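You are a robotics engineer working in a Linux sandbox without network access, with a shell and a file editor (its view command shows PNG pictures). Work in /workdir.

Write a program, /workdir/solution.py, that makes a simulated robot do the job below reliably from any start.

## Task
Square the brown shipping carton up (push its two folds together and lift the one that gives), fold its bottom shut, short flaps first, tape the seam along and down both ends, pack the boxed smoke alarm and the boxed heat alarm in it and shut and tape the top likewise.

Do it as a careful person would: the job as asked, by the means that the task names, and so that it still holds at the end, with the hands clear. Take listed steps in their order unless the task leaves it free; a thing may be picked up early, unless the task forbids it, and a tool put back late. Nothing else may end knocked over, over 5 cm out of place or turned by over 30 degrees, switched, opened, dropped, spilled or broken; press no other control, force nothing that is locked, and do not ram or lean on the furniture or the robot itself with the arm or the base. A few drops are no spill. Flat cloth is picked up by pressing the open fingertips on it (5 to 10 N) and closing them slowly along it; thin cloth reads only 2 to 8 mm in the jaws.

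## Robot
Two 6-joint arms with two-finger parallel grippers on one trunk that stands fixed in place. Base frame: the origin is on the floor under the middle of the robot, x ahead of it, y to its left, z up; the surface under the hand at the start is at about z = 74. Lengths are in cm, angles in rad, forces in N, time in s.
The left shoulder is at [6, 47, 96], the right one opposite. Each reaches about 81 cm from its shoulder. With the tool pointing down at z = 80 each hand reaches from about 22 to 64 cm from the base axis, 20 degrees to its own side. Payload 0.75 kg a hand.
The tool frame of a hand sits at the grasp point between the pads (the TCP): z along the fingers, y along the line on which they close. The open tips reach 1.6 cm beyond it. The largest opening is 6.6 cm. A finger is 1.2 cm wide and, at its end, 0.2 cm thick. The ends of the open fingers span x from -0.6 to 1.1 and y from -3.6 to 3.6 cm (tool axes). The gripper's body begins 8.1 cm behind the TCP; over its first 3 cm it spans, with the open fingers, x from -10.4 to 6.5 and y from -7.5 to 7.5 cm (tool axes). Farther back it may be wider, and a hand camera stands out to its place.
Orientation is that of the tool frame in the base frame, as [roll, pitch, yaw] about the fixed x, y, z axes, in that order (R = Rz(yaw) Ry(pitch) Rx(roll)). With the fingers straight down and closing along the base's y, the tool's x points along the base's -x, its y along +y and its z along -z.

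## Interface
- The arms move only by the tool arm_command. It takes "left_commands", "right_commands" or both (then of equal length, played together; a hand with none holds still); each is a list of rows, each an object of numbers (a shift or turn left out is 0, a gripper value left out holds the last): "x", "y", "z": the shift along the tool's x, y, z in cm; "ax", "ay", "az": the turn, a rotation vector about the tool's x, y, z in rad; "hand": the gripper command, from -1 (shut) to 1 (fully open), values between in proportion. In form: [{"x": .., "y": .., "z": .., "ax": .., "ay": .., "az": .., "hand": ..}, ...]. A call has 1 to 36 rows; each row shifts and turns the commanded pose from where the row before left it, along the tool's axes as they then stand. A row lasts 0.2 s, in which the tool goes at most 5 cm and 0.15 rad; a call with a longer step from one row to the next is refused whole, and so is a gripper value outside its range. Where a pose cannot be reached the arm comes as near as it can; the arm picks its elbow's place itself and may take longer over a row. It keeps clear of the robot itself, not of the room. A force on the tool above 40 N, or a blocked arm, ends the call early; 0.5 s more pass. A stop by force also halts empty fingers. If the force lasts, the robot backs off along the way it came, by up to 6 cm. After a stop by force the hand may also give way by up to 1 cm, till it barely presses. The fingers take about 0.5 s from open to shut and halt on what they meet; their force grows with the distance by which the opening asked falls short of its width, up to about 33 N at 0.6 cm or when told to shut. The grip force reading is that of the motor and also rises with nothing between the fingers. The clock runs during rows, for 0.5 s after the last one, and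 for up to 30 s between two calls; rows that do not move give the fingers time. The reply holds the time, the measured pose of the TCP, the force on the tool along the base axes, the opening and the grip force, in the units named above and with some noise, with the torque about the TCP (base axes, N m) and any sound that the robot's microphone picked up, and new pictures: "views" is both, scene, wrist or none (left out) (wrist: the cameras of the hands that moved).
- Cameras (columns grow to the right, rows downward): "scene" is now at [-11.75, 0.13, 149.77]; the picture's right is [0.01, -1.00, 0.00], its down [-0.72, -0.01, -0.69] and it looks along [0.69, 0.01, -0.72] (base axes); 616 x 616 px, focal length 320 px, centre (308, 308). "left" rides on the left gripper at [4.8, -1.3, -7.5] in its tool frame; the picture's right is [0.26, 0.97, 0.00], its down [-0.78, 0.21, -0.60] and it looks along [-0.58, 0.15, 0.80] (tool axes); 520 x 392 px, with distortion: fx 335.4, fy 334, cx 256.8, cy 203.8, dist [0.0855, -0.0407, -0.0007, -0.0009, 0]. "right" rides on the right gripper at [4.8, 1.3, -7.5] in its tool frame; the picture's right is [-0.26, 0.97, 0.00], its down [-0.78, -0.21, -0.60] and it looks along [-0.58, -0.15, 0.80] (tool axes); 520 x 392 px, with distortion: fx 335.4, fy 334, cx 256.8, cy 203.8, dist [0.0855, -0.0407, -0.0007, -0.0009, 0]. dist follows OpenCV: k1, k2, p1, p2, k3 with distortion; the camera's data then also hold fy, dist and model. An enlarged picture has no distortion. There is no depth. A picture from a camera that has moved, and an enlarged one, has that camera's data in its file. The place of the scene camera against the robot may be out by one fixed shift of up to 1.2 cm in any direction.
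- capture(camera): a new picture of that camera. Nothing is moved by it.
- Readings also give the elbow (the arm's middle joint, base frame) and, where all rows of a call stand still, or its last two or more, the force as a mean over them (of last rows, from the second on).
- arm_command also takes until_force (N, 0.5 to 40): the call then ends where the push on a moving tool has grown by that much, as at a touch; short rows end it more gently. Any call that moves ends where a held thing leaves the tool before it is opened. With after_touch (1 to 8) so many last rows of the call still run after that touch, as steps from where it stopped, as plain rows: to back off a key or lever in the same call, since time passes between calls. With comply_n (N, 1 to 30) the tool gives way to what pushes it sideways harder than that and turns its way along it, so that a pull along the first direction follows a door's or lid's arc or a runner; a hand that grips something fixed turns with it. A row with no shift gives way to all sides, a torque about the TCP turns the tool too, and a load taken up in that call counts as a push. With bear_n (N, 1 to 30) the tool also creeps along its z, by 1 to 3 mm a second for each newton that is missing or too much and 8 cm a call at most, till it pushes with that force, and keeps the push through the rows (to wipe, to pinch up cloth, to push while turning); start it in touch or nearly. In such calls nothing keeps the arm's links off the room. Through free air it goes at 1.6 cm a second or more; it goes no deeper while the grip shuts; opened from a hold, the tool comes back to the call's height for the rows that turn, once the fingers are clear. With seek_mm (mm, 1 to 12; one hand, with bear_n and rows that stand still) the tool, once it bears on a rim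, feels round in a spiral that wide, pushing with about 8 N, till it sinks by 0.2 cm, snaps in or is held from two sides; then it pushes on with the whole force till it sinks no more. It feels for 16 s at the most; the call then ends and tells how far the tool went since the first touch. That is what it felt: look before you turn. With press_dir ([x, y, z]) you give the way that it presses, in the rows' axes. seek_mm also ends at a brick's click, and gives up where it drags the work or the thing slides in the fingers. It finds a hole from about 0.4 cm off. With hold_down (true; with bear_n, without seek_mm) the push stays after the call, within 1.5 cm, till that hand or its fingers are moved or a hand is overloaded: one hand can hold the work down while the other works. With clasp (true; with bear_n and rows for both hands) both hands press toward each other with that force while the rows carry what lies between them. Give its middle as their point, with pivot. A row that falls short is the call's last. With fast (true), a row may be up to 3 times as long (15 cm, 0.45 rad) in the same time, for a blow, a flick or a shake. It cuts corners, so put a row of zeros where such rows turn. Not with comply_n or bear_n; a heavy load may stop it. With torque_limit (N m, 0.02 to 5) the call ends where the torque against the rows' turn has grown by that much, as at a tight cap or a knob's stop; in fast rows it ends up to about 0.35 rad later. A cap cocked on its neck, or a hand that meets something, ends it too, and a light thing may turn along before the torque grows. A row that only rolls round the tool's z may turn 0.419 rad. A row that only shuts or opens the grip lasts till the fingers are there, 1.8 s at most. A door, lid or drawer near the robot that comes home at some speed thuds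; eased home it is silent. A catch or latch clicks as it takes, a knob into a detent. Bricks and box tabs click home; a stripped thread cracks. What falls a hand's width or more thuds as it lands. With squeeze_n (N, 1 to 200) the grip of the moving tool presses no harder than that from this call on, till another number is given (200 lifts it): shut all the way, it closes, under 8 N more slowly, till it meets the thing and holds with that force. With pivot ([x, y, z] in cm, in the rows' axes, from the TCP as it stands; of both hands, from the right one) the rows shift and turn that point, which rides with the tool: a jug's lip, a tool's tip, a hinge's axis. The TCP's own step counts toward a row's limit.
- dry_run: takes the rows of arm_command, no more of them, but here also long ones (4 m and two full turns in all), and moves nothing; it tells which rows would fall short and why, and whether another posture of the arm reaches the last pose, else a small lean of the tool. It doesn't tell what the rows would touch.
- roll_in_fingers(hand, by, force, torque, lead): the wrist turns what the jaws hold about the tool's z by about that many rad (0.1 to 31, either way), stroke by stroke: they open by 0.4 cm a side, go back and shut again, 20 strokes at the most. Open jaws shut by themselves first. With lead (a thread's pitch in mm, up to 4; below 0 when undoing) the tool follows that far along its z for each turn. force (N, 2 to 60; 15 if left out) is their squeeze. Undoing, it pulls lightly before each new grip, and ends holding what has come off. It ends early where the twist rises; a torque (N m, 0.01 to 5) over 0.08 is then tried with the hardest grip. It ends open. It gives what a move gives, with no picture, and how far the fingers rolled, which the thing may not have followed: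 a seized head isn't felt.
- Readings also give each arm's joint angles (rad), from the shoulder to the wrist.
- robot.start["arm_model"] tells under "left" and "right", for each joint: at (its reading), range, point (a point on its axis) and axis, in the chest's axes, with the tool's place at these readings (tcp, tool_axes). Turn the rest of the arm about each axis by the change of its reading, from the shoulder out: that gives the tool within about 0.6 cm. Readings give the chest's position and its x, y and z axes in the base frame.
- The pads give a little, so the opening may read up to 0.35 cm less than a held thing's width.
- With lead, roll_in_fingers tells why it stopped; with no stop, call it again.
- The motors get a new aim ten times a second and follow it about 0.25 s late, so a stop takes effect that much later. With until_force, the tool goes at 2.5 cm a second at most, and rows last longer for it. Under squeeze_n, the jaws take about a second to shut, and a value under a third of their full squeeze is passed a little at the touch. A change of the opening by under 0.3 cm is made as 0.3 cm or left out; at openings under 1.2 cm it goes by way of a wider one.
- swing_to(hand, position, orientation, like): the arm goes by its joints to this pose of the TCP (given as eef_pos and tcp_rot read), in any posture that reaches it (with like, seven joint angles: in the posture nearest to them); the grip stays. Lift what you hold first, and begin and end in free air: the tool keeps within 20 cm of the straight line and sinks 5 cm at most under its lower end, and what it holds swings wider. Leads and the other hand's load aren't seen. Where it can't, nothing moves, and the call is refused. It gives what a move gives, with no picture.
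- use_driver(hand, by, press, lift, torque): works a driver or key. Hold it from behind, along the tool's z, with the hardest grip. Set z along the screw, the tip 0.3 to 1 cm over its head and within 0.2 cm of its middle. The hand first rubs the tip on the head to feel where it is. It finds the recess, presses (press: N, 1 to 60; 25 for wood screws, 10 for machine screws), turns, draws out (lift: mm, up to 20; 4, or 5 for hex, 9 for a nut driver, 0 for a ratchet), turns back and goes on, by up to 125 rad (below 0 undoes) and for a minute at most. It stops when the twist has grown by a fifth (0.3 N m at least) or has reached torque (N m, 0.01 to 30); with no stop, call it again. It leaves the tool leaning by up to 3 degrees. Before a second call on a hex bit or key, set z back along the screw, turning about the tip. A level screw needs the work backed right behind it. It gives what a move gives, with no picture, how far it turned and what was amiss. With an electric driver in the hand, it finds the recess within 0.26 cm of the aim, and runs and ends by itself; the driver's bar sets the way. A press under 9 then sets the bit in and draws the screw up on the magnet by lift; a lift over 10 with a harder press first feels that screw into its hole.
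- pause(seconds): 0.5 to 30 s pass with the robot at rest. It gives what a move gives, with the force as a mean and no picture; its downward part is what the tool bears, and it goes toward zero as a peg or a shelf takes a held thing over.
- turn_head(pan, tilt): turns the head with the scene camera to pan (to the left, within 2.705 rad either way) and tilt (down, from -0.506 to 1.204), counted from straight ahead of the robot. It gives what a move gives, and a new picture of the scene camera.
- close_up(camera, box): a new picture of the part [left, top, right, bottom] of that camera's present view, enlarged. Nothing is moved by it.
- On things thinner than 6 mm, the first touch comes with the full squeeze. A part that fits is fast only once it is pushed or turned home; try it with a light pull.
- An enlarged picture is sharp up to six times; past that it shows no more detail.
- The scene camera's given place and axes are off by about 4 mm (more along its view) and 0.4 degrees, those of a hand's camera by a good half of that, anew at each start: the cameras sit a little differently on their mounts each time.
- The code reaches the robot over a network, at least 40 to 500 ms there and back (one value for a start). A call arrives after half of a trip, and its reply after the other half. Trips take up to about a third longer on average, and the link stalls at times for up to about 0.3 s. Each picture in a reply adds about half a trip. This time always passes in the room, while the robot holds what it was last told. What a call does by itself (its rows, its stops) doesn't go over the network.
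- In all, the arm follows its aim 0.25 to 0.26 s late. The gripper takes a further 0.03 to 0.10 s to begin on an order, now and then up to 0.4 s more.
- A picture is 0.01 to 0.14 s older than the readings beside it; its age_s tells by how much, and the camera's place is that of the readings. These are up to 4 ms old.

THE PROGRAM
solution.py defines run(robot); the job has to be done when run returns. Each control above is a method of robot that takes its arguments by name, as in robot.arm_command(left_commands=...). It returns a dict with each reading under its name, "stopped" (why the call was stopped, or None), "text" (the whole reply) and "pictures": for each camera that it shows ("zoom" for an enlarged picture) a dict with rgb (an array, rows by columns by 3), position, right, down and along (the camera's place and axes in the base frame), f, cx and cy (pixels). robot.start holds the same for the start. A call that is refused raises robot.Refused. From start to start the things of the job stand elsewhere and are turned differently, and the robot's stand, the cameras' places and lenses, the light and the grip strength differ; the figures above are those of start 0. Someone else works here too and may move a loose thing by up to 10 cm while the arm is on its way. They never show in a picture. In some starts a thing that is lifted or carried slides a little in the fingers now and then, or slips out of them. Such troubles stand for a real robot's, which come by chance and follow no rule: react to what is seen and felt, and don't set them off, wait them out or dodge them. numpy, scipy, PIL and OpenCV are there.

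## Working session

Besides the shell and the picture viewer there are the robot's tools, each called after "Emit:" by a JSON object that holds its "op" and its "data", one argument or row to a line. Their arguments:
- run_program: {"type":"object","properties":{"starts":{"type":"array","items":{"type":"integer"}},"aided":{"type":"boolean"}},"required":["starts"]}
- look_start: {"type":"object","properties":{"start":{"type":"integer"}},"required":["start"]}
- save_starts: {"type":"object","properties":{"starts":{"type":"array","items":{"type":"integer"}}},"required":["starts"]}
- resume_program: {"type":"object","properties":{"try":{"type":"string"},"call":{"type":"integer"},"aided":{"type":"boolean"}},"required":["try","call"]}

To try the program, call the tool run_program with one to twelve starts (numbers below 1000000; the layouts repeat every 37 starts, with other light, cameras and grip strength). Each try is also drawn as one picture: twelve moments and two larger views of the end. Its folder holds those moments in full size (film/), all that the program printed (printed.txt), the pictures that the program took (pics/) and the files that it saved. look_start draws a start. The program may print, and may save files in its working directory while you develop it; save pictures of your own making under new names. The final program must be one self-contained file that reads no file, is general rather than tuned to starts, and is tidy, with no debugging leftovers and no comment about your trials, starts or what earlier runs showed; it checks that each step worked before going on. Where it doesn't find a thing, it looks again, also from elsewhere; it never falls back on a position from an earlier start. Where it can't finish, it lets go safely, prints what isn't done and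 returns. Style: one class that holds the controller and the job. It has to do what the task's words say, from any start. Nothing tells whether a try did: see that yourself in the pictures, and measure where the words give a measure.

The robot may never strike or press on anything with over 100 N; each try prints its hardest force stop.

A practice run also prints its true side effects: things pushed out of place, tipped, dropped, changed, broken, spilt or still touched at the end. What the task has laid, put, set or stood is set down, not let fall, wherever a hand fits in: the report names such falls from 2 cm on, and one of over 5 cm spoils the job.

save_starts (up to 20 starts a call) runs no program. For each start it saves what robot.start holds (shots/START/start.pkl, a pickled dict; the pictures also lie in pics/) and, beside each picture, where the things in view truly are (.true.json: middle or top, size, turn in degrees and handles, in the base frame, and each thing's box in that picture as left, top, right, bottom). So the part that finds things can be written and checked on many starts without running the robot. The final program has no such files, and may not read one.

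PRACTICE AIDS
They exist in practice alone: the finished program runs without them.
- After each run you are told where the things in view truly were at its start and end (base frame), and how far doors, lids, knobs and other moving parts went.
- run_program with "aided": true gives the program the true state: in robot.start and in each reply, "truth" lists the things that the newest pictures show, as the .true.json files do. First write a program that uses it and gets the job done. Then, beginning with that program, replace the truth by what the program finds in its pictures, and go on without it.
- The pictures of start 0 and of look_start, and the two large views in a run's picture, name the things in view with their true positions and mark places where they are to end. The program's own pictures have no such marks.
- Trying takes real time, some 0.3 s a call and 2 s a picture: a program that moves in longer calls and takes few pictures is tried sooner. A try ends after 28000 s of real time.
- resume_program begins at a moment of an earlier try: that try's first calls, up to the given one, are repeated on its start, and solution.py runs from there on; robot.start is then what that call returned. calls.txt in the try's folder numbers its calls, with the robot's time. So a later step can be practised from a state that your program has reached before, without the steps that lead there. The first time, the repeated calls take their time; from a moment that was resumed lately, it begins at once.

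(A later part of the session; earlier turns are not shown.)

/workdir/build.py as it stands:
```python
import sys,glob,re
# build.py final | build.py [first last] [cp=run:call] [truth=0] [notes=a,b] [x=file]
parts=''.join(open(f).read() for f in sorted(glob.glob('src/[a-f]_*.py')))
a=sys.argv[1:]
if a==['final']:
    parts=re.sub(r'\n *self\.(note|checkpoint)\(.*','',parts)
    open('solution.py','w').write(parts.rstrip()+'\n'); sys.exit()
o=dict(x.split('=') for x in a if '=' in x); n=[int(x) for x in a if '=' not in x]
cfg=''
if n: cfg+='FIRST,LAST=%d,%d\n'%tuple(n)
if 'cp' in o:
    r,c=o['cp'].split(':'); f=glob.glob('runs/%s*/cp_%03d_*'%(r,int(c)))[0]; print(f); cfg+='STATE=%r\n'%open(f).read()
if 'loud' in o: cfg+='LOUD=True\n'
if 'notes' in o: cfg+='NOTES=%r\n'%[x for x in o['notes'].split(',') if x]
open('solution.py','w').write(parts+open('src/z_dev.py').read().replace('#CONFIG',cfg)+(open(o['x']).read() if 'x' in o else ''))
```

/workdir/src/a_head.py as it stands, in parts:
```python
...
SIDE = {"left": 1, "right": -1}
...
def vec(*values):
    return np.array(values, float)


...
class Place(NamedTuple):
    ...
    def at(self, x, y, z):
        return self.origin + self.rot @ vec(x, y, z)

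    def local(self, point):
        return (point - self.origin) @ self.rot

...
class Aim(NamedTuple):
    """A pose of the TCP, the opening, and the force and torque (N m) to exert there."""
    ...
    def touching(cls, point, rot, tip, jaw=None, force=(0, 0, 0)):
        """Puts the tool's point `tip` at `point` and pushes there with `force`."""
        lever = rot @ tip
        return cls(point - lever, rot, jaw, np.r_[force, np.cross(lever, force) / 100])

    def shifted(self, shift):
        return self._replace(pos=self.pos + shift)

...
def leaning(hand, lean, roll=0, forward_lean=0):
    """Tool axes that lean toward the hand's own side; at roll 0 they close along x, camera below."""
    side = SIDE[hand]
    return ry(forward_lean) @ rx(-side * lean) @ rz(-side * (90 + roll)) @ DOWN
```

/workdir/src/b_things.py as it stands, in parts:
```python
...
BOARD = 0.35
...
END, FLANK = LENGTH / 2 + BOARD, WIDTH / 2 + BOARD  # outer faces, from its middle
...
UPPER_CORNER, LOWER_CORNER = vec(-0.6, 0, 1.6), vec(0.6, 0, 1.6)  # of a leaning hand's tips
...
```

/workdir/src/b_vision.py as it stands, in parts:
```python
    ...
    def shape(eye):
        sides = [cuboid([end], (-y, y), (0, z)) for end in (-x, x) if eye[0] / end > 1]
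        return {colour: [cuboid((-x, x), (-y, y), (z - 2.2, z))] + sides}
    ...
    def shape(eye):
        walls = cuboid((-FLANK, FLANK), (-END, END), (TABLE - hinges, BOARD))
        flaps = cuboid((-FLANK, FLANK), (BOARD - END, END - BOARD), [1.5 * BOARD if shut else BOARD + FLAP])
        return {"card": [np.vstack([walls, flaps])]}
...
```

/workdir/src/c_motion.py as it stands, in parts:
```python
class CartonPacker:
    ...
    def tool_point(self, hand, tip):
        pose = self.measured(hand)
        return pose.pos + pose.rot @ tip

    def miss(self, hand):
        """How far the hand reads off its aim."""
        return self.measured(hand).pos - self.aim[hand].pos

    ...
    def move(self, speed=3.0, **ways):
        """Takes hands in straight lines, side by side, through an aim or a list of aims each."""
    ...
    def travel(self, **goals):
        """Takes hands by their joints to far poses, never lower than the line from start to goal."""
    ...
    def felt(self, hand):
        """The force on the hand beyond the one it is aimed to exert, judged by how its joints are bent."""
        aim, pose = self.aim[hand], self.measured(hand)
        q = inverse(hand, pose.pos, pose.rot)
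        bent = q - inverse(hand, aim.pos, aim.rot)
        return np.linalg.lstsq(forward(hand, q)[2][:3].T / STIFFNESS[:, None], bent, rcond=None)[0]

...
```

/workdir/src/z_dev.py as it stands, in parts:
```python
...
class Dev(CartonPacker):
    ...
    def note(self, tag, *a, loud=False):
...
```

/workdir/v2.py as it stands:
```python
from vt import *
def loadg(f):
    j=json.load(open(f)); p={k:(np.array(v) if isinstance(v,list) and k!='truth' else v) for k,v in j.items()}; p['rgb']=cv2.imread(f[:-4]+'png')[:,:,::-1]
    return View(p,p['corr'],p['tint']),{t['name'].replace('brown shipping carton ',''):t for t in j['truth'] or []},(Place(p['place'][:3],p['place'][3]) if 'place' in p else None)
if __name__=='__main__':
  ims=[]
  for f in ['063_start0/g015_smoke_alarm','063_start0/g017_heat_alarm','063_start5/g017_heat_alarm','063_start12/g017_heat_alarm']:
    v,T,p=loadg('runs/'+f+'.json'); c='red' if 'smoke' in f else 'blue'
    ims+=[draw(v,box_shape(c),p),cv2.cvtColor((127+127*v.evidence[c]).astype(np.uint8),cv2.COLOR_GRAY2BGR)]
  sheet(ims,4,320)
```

Emit:
{"op": "resume_program", "data": {
  "try": "071_start5",
  "call": 152,
  "aided": true
}}

```text
start 5: the program ran to its end; ended at 348 s after 37 calls; force stops 0; side effects: shipper left bottom is still touched; shipper front bottom is still touched; sh smoke is still touched; sh heat is still touched; shipper back bottom is still touched; shipper right bottom is still touched; picture: runs/073_start5/film.png
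truly, at the start (base frame, cm): brown shipping carton middle [34.3, -24.0, 74.2], turned -62.0 degrees; boxed smoke alarm middle [30.8, 4.6, 79.2], turned 70.0 degrees; brown shipping carton inside top [29.3, -26.7, 82.8], turned -62.0 degrees; boxed heat alarm middle [48.6, 4.4, 79.2], turned 162.0 degrees; brown shipping carton back wall middle [42.3, -39.0, 75.2], turned to 178.0 degrees (shut 90.0, open 0.0); brown shipping carton back bottom flap middle [32.9, -44.0, 75.2], turned to 0.0 degrees (shut 90.0, open 0.0); brown shipping carton back top flap middle [51.7, -34.1, 75.2], turned to -0.0 degrees (shut 90.0, open 0.0); brown shipping carton left top flap middle [41.7, -16.1, 74.9], turned to 0.0 degrees (shut 90.0, open 0.0); red tape gun middle [42.4, -63.8, 76.9], turned 5.0 degrees; brown shipping carton left wall middle [32.7, -20.9, 74.9], turned to 2.0 degrees (shut 90.0, open 0.0); brown shipping carton front bottom flap middle [24.9, -29.0, 74.2], turned to 0.0 degrees (shut 90.0, open 0.0); brown shipping carton front top flap middle [43.7, -19.0, 74.2], turned to 0.0 degrees (shut 90.0, open 0.0); brown shipping carton left bottom flap middle [23.6, -25.7, 74.9], turned to 0.0 degrees (shut 90.0, open 0.0); carton leaflet middle [72.3, -32.0, 87.3], turned -100.0 degrees
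truly, at the end (base frame, cm): brown shipping carton middle [29.6, -7.1, 88.9], turned -90.0 degrees; boxed smoke alarm middle [-2.1, 0.2, 88.5], turned -91.0 degrees; brown shipping carton inside top [38.3, -7.1, 94.6], turned -90.0 degrees; boxed heat alarm middle [9.0, -0.1, 88.5], turned -90.0 degrees; brown shipping carton front bottom flap middle [33.6, -7.1, 96.8], turned to 68.4 degrees (shut 90.0, open 0.0); brown shipping carton back bottom flap middle [46.9, -7.4, 99.5], turned to 1.5 degrees (shut 90.0, open 0.0); brown shipping carton back wall middle [47.0, -7.4, 88.9], turned to 91.1 degrees (shut 90.0, open 0.0); brown shipping carton left bottom flap middle [38.2, 0.6, 94.5], turned to 93.8 degrees (shut 90.0, open 0.0); brown shipping carton right bottom flap middle [38.4, -15.1, 94.4], turned to 95.9 degrees (shut 90.0, open 0.0); brown shipping carton left wall middle [38.3, 4.9, 88.9], turned to 88.9 degrees (shut 90.0, open 0.0); brown shipping carton right wall middle [38.4, -19.4, 88.9], turned to 88.9 degrees (shut 90.0, open 0.0); brown shipping carton back top flap middle [46.9, -7.4, 78.3], turned to 1.6 degrees (shut 90.0, open 0.0); brown shipping carton left top flap middle [38.3, 4.9, 78.7], turned to 0.0 degrees (shut 90.0, open 0.0); brown shipping carton front top flap middle [29.6, -7.1, 78.3], turned to -0.6 degrees (shut 90.0, open 0.0); brown shipping carton right top flap middle [38.3, -19.4, 78.6], turned to -0.0 degrees (shut 90.0, open 0.0); carton leaflet middle [72.3, -32.0, 87.3], turned -100.0 degrees
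truly, parts that move: brown shipping carton back wall turns from 90 (shut) to 0 (open) degrees: 178 at the start, 91.1 to 178 on the way, 91.1 at the end; brown shipping carton back bottom flap turns from 90 (shut) to 0 (open) degrees: 0 at the start, 0 to 1.5 on the way, 1.5 at the end; brown shipping carton back top flap turns from 90 (shut) to 0 (open) degrees: -0 at the start, -2.4 to 1.6 on the way, 1.6 at the end; brown shipping carton left top flap turns from 90 (shut) to 0 (open) degrees: 0 at the start, 0 to 0 on the way, 0 at the end; brown shipping carton left wall turns from 90 (shut) to 0 (open) degrees: 2 at the start, 2 to 88.9 on the way, 88.9 at the end; brown shipping carton front bottom flap turns from 90 (shut) to 0 (open) degrees: 0 at the start, 0 to 68.4 on the way, 68.4 at the end; brown shipping carton front top flap turns from 90 (shut) to 0 (open) degrees: 0 at the start, -0.6 to 3 on the way, -0.6 at the end; brown shipping carton left bottom flap turns from 90 (shut) to 0 (open) degrees: 0 at the start, 0 to 103.2 on the way, 93.8 at the end
```

```bash
cd /workdir; cut -c1-190 runs/073_start5/log.txt; python3 - <<'E'
import cv2,numpy as np,glob
ims=[]
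for f in sorted(glob.glob('runs/073_start5/g*step.png'))[1:7]:
    im=cv2.imread(f); h=im.shape[0]; c=im[int(.1*h):int(.7*h),int(.15*h):int(.75*h)]; ims.append(cv2.resize((255*(c/255.)**.6).astype(np.uint8),(420,420),interpolation=cv2.INTER_CUBIC))
cv2.imwrite('m.png',np.vstack([np.hstack(ims[:3]),np.hstack(ims[3:])]))
E
```

```text
154 seen carton (38.3 -6.8 94.8|1) 0.90  ERR 0.00 0.72 0.8 | (38.2 -7.5 88.9|0) wall 88 B 0 -0 0 0 T - -0 - -
161 short  | (37.9 -7.0 88.9|1) wall 88 B 98 92 0 0 T 0 -0 3 -2
166 released  | (38.0 -7.0 88.9|1) wall 88 B 102 48 0 0 T 0 -0 2 -1
169 wedge [ 4.45  4.95 -0.3 ]  | (38.2 -7.2 88.9|1) wall 88 B 94 96 0 1 T 0 -0 0 0
== 169 t=326 wedge
173 step [-0.61  4.05  7.52] [0.23 0.07 0.09] [-0.03  0.32  0.71] [ 2. -2.  1.]  | (38.2 -7.2 88.9|1) wall 88 B 94 96 3 1 T 0 -0 0 1
175 step [0.3  3.99 7.46] [0.22 0.02 0.49] [-0.02  0.31  0.7 ] [ 1. -1.  3.]  | (38.2 -7.2 88.9|1) wall 89 B 94 96 9 1 T 0 -0 -0 1
177 step [1.38 3.94 7.24] [ 0.36 -0.02  0.74] [-0.01  0.3   0.69] [ 2. -2.  4.]  | (38.2 -7.2 88.9|1) wall 89 B 94 96 16 1 T 0 -0 -0 1
179 step [2.73 3.93 6.69] [ 0.83 -0.02  0.89] [-0.01  0.3   0.69] [ 4. -5.  5.]  | (38.2 -7.2 88.9|1) wall 89 B 94 96 26 1 T 0 -0 -0 1
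181 step [3.12 3.77 5.39] [ 0.38 -0.2   0.29] [-0.01  0.29  0.69] [ 4. -7.  1.]  | (38.2 -7.2 88.9|1) wall 89 B 94 96 34 1 T 0 -0 -0 1
183 step [3.42 3.62 4.37] [-0.17 -0.37 -0.04] [0.01 0.29 0.69] [ 4. -9. -1.]  | (38.2 -7.2 88.9|1) wall 89 B 94 96 40 1 T 0 -0 -0 1
185 step [3.5  3.57 3.99] [-0.56 -0.41  0.58] [0.03 0.3  0.67] [-0. -2.  4.]  | (38.3 -7.2 88.9|-0) wall 89 B 94 96 43 2 T 0 -0 -1 2
187 step [3.92 3.54 3.02] [-0.61 -0.44  0.57] [0.04 0.31 0.67] [-2. -0.  3.]  | (38.3 -7.2 88.9|-0) wall 89 B 94 96 55 2 T 0 -0 -1 2
189 step [4.45 3.52 2.06] [-0.54 -0.46  0.56] [0.04 0.31 0.67] [-1. -1.  3.]  | (38.3 -7.2 88.9|-0) wall 89 B 94 96 68 2 T 0 -0 -1 2
```

View /workdir/m.png

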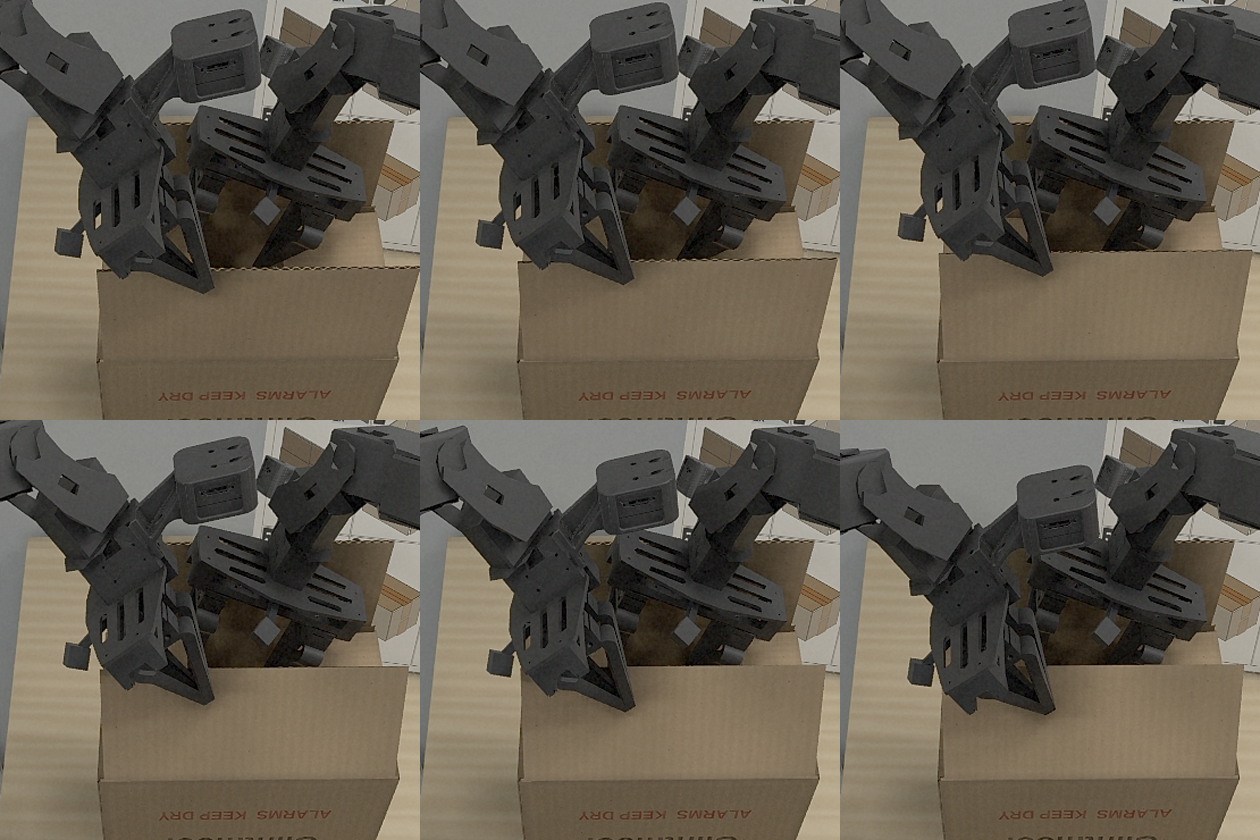

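```bash
cd /workdir; cat > x4.py <<'E'

def custom(job):
    self, hand = job, 'left'
    carton, side = self.carton, SIDE[hand]
    def aim(inward, height, overhang=8, force=(0, 0)):
        return Aim.touching(carton.at(side * (inward - FLANK), side * 4, BOARD + height),
                            carton.rot @ leaning(hand, 35, 0, side * overhang), LOWER_CORNER, 0,
                            carton.rot @ vec(side * force[0], 0, -force[1]))
    self.travel(**{hand: aim(-3, 13).shifted(carton.rot @ vec(0, side * 9, 0))})
    self.move(**{hand: [aim(-3, 9), aim(-1.8, 7.9)]})
    P = [aim(-1.8, 7.9), aim(1, 6.5, 8, (2, 3)), aim(3.6, 4.4, 8, (2, 5)), aim(5, 1.5, -6, (1, 7))]
    for way in ([P[0]], P[1:3], P[3:]):
        self.move(0.7, left=way)
        self.note('step', carton.local(self.tool_point(hand, LOWER_CORNER)) + vec(FLANK, 0, -BOARD), self.miss('left'), self.miss('right'), self.felt('left').round())
E
python3 build.py 4 5 cp=073_start5:169 x=x4.py; python3 - <<'E'
import cv2,numpy as np,glob
F=sorted(glob.glob('runs/072_start5/film/*.png')); print([f[-11:] for f in F])
E
sed -n 166,176p runs/072_start5/calls.txt | tr '\n' ';'
```

```text
runs/073_start5/cp_169_wedge.b64
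['00_126s.png', '01_146s.png', '02_167s.png', '03_179s.png', '04_198s.png', '05_220s.png', '06_246s.png', '07_274s.png', '08_300s.png', '09_317s.png', '10_352s.png', '11_367s.png']
166 323.1 s arm_command;167 325.2 s arm_command;168 325.5 s close_up;169 328.0 s arm_command;170 329.9 s arm_command;171 333.7 s arm_command;172 334.1 s close_up;173 337.4 s arm_command;174 339.2 s arm_command;175 339.6 s close_up;176 343.9 s arm_command;
```

Emit:
{"op": "resume_program", "data": {
  "try": "073_start5",
  "call": 169,
  "aided": true
}}

```text
start 5: the program ran to its end; ended at 339 s after 9 calls; force stops 0; side effects: shipper left bottom is still touched; shipper front bottom is still touched; sh smoke is still touched; sh heat is still touched; shipper back bottom is still touched; shipper right bottom is still touched; picture: runs/074_start5/film.png
truly, at the start (base frame, cm): brown shipping carton middle [34.3, -24.0, 74.2], turned -62.0 degrees; boxed smoke alarm middle [30.8, 4.6, 79.2], turned 70.0 degrees; brown shipping carton inside top [29.3, -26.7, 82.8], turned -62.0 degrees; boxed heat alarm middle [48.6, 4.4, 79.2], turned 162.0 degrees; brown shipping carton back wall middle [42.3, -39.0, 75.2], turned to 178.0 degrees (shut 90.0, open 0.0); brown shipping carton back bottom flap middle [32.9, -44.0, 75.2], turned to 0.0 degrees (shut 90.0, open 0.0); brown shipping carton back top flap middle [51.7, -34.1, 75.2], turned to -0.0 degrees (shut 90.0, open 0.0); brown shipping carton left top flap middle [41.7, -16.1, 74.9], turned to 0.0 degrees (shut 90.0, open 0.0); red tape gun middle [42.4, -63.8, 76.9], turned 5.0 degrees; brown shipping carton left wall middle [32.7, -20.9, 74.9], turned to 2.0 degrees (shut 90.0, open 0.0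); brown shipping carton front bottom flap middle [24.9, -29.0, 74.2], turned to 0.0 degrees (shut 90.0, open 0.0); brown shipping carton front top flap middle [43.7, -19.0, 74.2], turned to 0.0 degrees (shut 90.0, open 0.0); brown shipping carton left bottom flap middle [23.6, -25.7, 74.9], turned to 0.0 degrees (shut 90.0, open 0.0); carton leaflet middle [72.3, -32.0, 87.3], turned -100.0 degrees
truly, at the end (base frame, cm): brown shipping carton middle [29.5, -7.0, 88.9], turned -90.0 degrees; boxed smoke alarm middle [-2.1, 0.3, 88.5], turned -91.0 degrees; brown shipping carton inside top [38.2, -7.0, 94.6], turned -90.0 degrees; boxed heat alarm middle [9.0, -0.1, 88.5], turned -90.0 degrees; brown shipping carton front bottom flap middle [33.5, -7.0, 96.9], turned to 67.3 degrees (shut 90.0, open 0.0); brown shipping carton back bottom flap middle [46.8, -7.3, 99.5], turned to 1.0 degrees (shut 90.0, open 0.0); brown shipping carton back wall middle [46.9, -7.3, 88.9], turned to 91.5 degrees (shut 90.0, open 0.0); brown shipping carton left bottom flap middle [38.1, 0.7, 94.5], turned to 93.7 degrees (shut 90.0, open 0.0); brown shipping carton right bottom flap middle [38.4, -15.1, 94.4], turned to 95.8 degrees (shut 90.0, open 0.0); brown shipping carton left wall middle [38.1, 5.0, 88.9], turned to 88.5 degrees (shut 90.0, open 0.0); brown shipping carton right wall middle [38.3, -19.4, 88.9], turned to 88.5 degrees (shut 90.0, open 0.0); brown shipping carton back top flap middle [46.8, -7.3, 78.3], turned to 1.1 degrees (shut 90.0, open 0.0); brown shipping carton left top flap middle [38.1, 5.0, 78.7], turned to 0.0 degrees (shut 90.0, open 0.0); brown shipping carton front top flap middle [29.5, -7.0, 78.3], turned to -0.3 degrees (shut 90.0, open 0.0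); brown shipping carton right top flap middle [38.3, -19.4, 78.6], turned to -0.0 degrees (shut 90.0, open 0.0); carton leaflet middle [72.3, -32.0, 87.3], turned -100.0 degrees
truly, parts that move: brown shipping carton back wall turns from 90 (shut) to 0 (open) degrees: 178 at the start, 91.5 to 178 on the way, 91.5 at the end; brown shipping carton back bottom flap turns from 90 (shut) to 0 (open) degrees: 0 at the start, 0 to 1 on the way, 1 at the end; brown shipping carton back top flap turns from 90 (shut) to 0 (open) degrees: -0 at the start, -2.4 to 1.1 on the way, 1.1 at the end; brown shipping carton left top flap turns from 90 (shut) to 0 (open) degrees: 0 at the start, 0 to 0 on the way, 0 at the end; brown shipping carton left wall turns from 90 (shut) to 0 (open) degrees: 2 at the start, 2 to 88.5 on the way, 88.5 at the end; brown shipping carton front bottom flap turns from 90 (shut) to 0 (open) degrees: 0 at the start, 0 to 67.3 on the way, 67.3 at the end; brown shipping carton front top flap turns from 90 (shut) to 0 (open) degrees: 0 at the start, -0.3 to 3 on the way, -0.3 at the end; brown shipping carton left bottom flap turns from 90 (shut) to 0 (open) degrees: 0 at the start, 0 to 103.2 on the way, 93.7 at the end
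```

```bash
cd /workdir; cut -c1-190 runs/074_start5/log.txt
```

```text
174 step [-1.53  4.05  8.01] [0.27 0.07 0.1 ] [-0.04  0.34  0.71] [ 2. -3.  1.]  | (38.2 -7.2 88.9|1) wall 88 B 94 96 0 1 T 0 -0 0 0
176 step [3.62 3.75 4.43] [ 0.02 -0.24  0.03] [-0.01  0.33  0.71] [ 4. -8. -1.]  | (38.2 -7.2 88.9|1) wall 88 B 94 96 42 1 T 0 -0 -0 1
178 step [4.17 3.44 2.1 ] [-0.82 -0.54  0.6 ] [0.01 0.32 0.7 ] [-2. -1.  3.]  | (38.2 -7.2 88.9|1) wall 88 B 94 96 67 1 T 0 -0 -0 1
```

```bash
cd /workdir; ls runs/072_start5 | tr '\n' ' '; ls runs/072_start5/pics | head -5; python3 - <<'E'
from v2 import *
for f in ['072_start5/g168_wedge','072_start5/g172_long','073_start5/g169_wedge','074_start5/g178_step']:
    v,T,_=loadg('runs/'+f+'.json'); r=v.picture['read']
    print(f,[ (k,r[k]) for k in ('left_eef_pos','right_eef_pos','left_force','right_force')],{k[:12]:(t['centre'],t.get('tilt')) for k,t in T.items() if k in('brown shipping carton','back wall','left wall')})
ims=[]
for f in ['runs/072_start5/g172_long.png','runs/074_start5/g178_step.png']:
    im=cv2.imread(f); h=im.shape[0]; c=im[int(.1*h):int(.7*h),int(.2*h):int(.8*h)]; ims.append(cv2.resize((255*(c/255.)**.5).astype(np.uint8),(640,640),interpolation=cv2.INTER_CUBIC))
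cv2.imwrite('m.png',np.hstack(ims))
E
```

```text
calls.txt cp_152_4_folding_the_bottom_shut.b64 cp_190_5_taping_the_bottom.b64 film film.png g154_carton.json g154_carton.png g160_short.json g160_short.png g165_released.json g165_released.png g168_wedge.json g168_wedge.png g172_long.json g172_long.png g175_long_shut.json g175_long_shut.png g179_long.json g179_long.png g181_long_shut.json g181_long_shut.png g184_across.json g184_across.png g187_across.json g187_across.png g188_carton.json g188_carton.png g190_carton.json g190_carton.png g191_failed.json g191_failed.png log.txt pics printed.txt solution.py 187_scene.json
187_scene.png
188_zoom.json
188_zoom.png
194_zoom.json
072_start5/g168_wedge [('left_eef_pos', [42.88, 9.79, 108.71]), ('right_eef_pos', [42.85, -6.14, 94.38]), ('left_force', [1.5, -1.3, -6.2]), ('right_force', [3.3, 5.6, 16.4])] {'brown shippi': ([29.5, -7.0, 88.9], 90), 'back wall': ([46.9, -7.5, 88.9], None), 'left wall': ([38.2, 5.0, 88.9], None)}
072_start5/g172_long [('left_eef_pos', [33.0, -3.62, 99.27]), ('right_eef_pos', [43.57, -7.07, 93.53]), ('left_force', [1.2, -7.0, 6.1]), ('right_force', [4.4, 2.2, 6.4])] {'brown shippi': ([32.2, -7.5, 88.9], 90), 'back wall': ([49.6, -9.0, 88.9], None), 'left wall': ([42.4, 3.8, 88.9], None)}
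073_start5/g169_wedge [('left_eef_pos', [42.86, 9.82, 108.44]), ('right_eef_pos', [42.78, -6.2, 94.38]), ('left_force', [0.9, -1.8, -4.5]), ('right_force', [5.2, 7.8, 16.0])] {'brown shippi': ([29.4, -7.0, 88.9], 90), 'back wall': ([46.8, -7.3, 88.9], None), 'left wall': ([38.1, 5.0, 88.9], None)}
074_start5/g178_step [('left_eef_pos', [33.3, -3.6, 99.47]), ('right_eef_pos', [42.82, -6.21, 94.37]), ('left_force', [3.6, -9.6, 7.1]), ('right_force', [3.1, 6.0, 13.7])] {'brown shippi': ([29.5, -7.0, 88.9], 90), 'back wall': ([46.9, -7.3, 88.9], None), 'left wall': ([38.1, 5.0, 88.9], None)}
```

View /workdir/m.png

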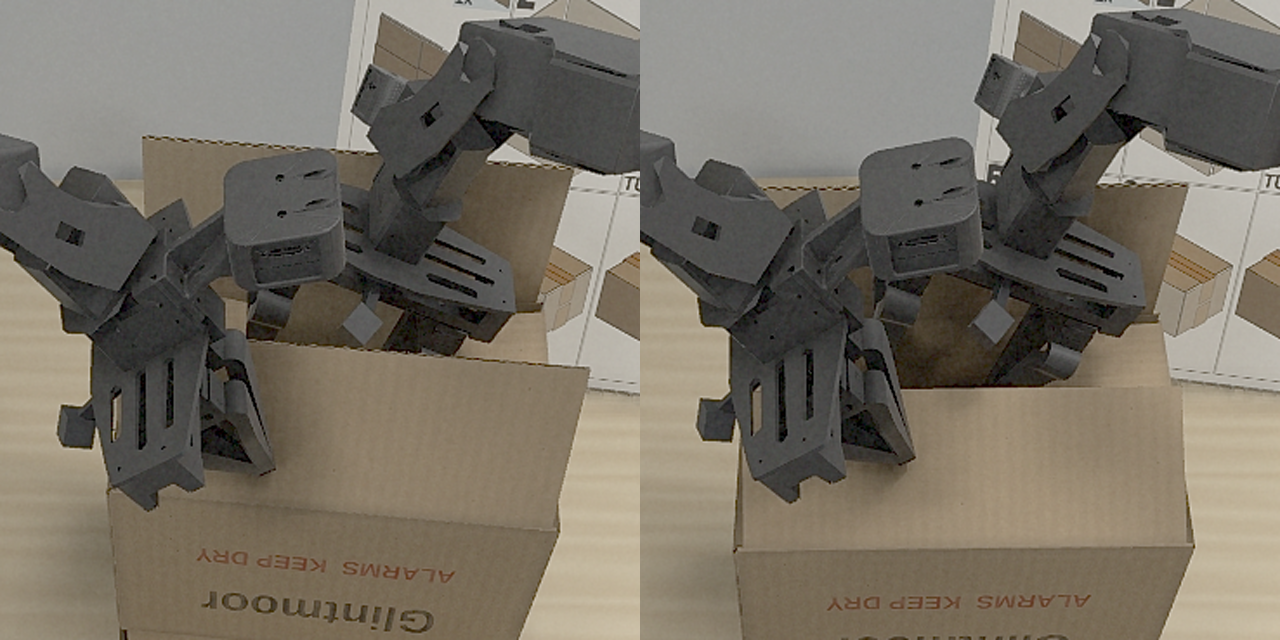

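```bash
cd /workdir; ls; wc -l src/*
```

```text
build.py
cart.py
col.py
col2.py
dopt.py
e1.py
e10.py
e11.py
e12.py
e13.py
e14.py
e15.py
e16.py
e17.py
e18.py
e19.py
e2.py
e20.py
e21.py
e22.py
e23.py
e24.py
e3.py
e4.py
e5.py
e6.py
e7.py
e8.py
e9.py
e9b.py
ed.py
fake.py
fitk.py
geo.py
grid.py
hv.py
k1.py
lib.py
m.png
m2.png
maps.py
mk.sh
mont.py
pics
runs
shots
solution.py
src
start0
t1.py
t2.py
t3.py
t4.py
t5.py
tab.py
tips.pkl
v2.py
v3.py
v4.py
v5.py
v6.py
v7.py
v8.py
vt.py
x1.py
x2.py
x3.py
x4.py
  197 src/a_head.py
   29 src/b_things.py
  154 src/b_vision.py
  184 src/c_motion.py
  132 src/d_see.py
  520 src/e_job.py
  113 src/z_dev.py
 1329 total
```

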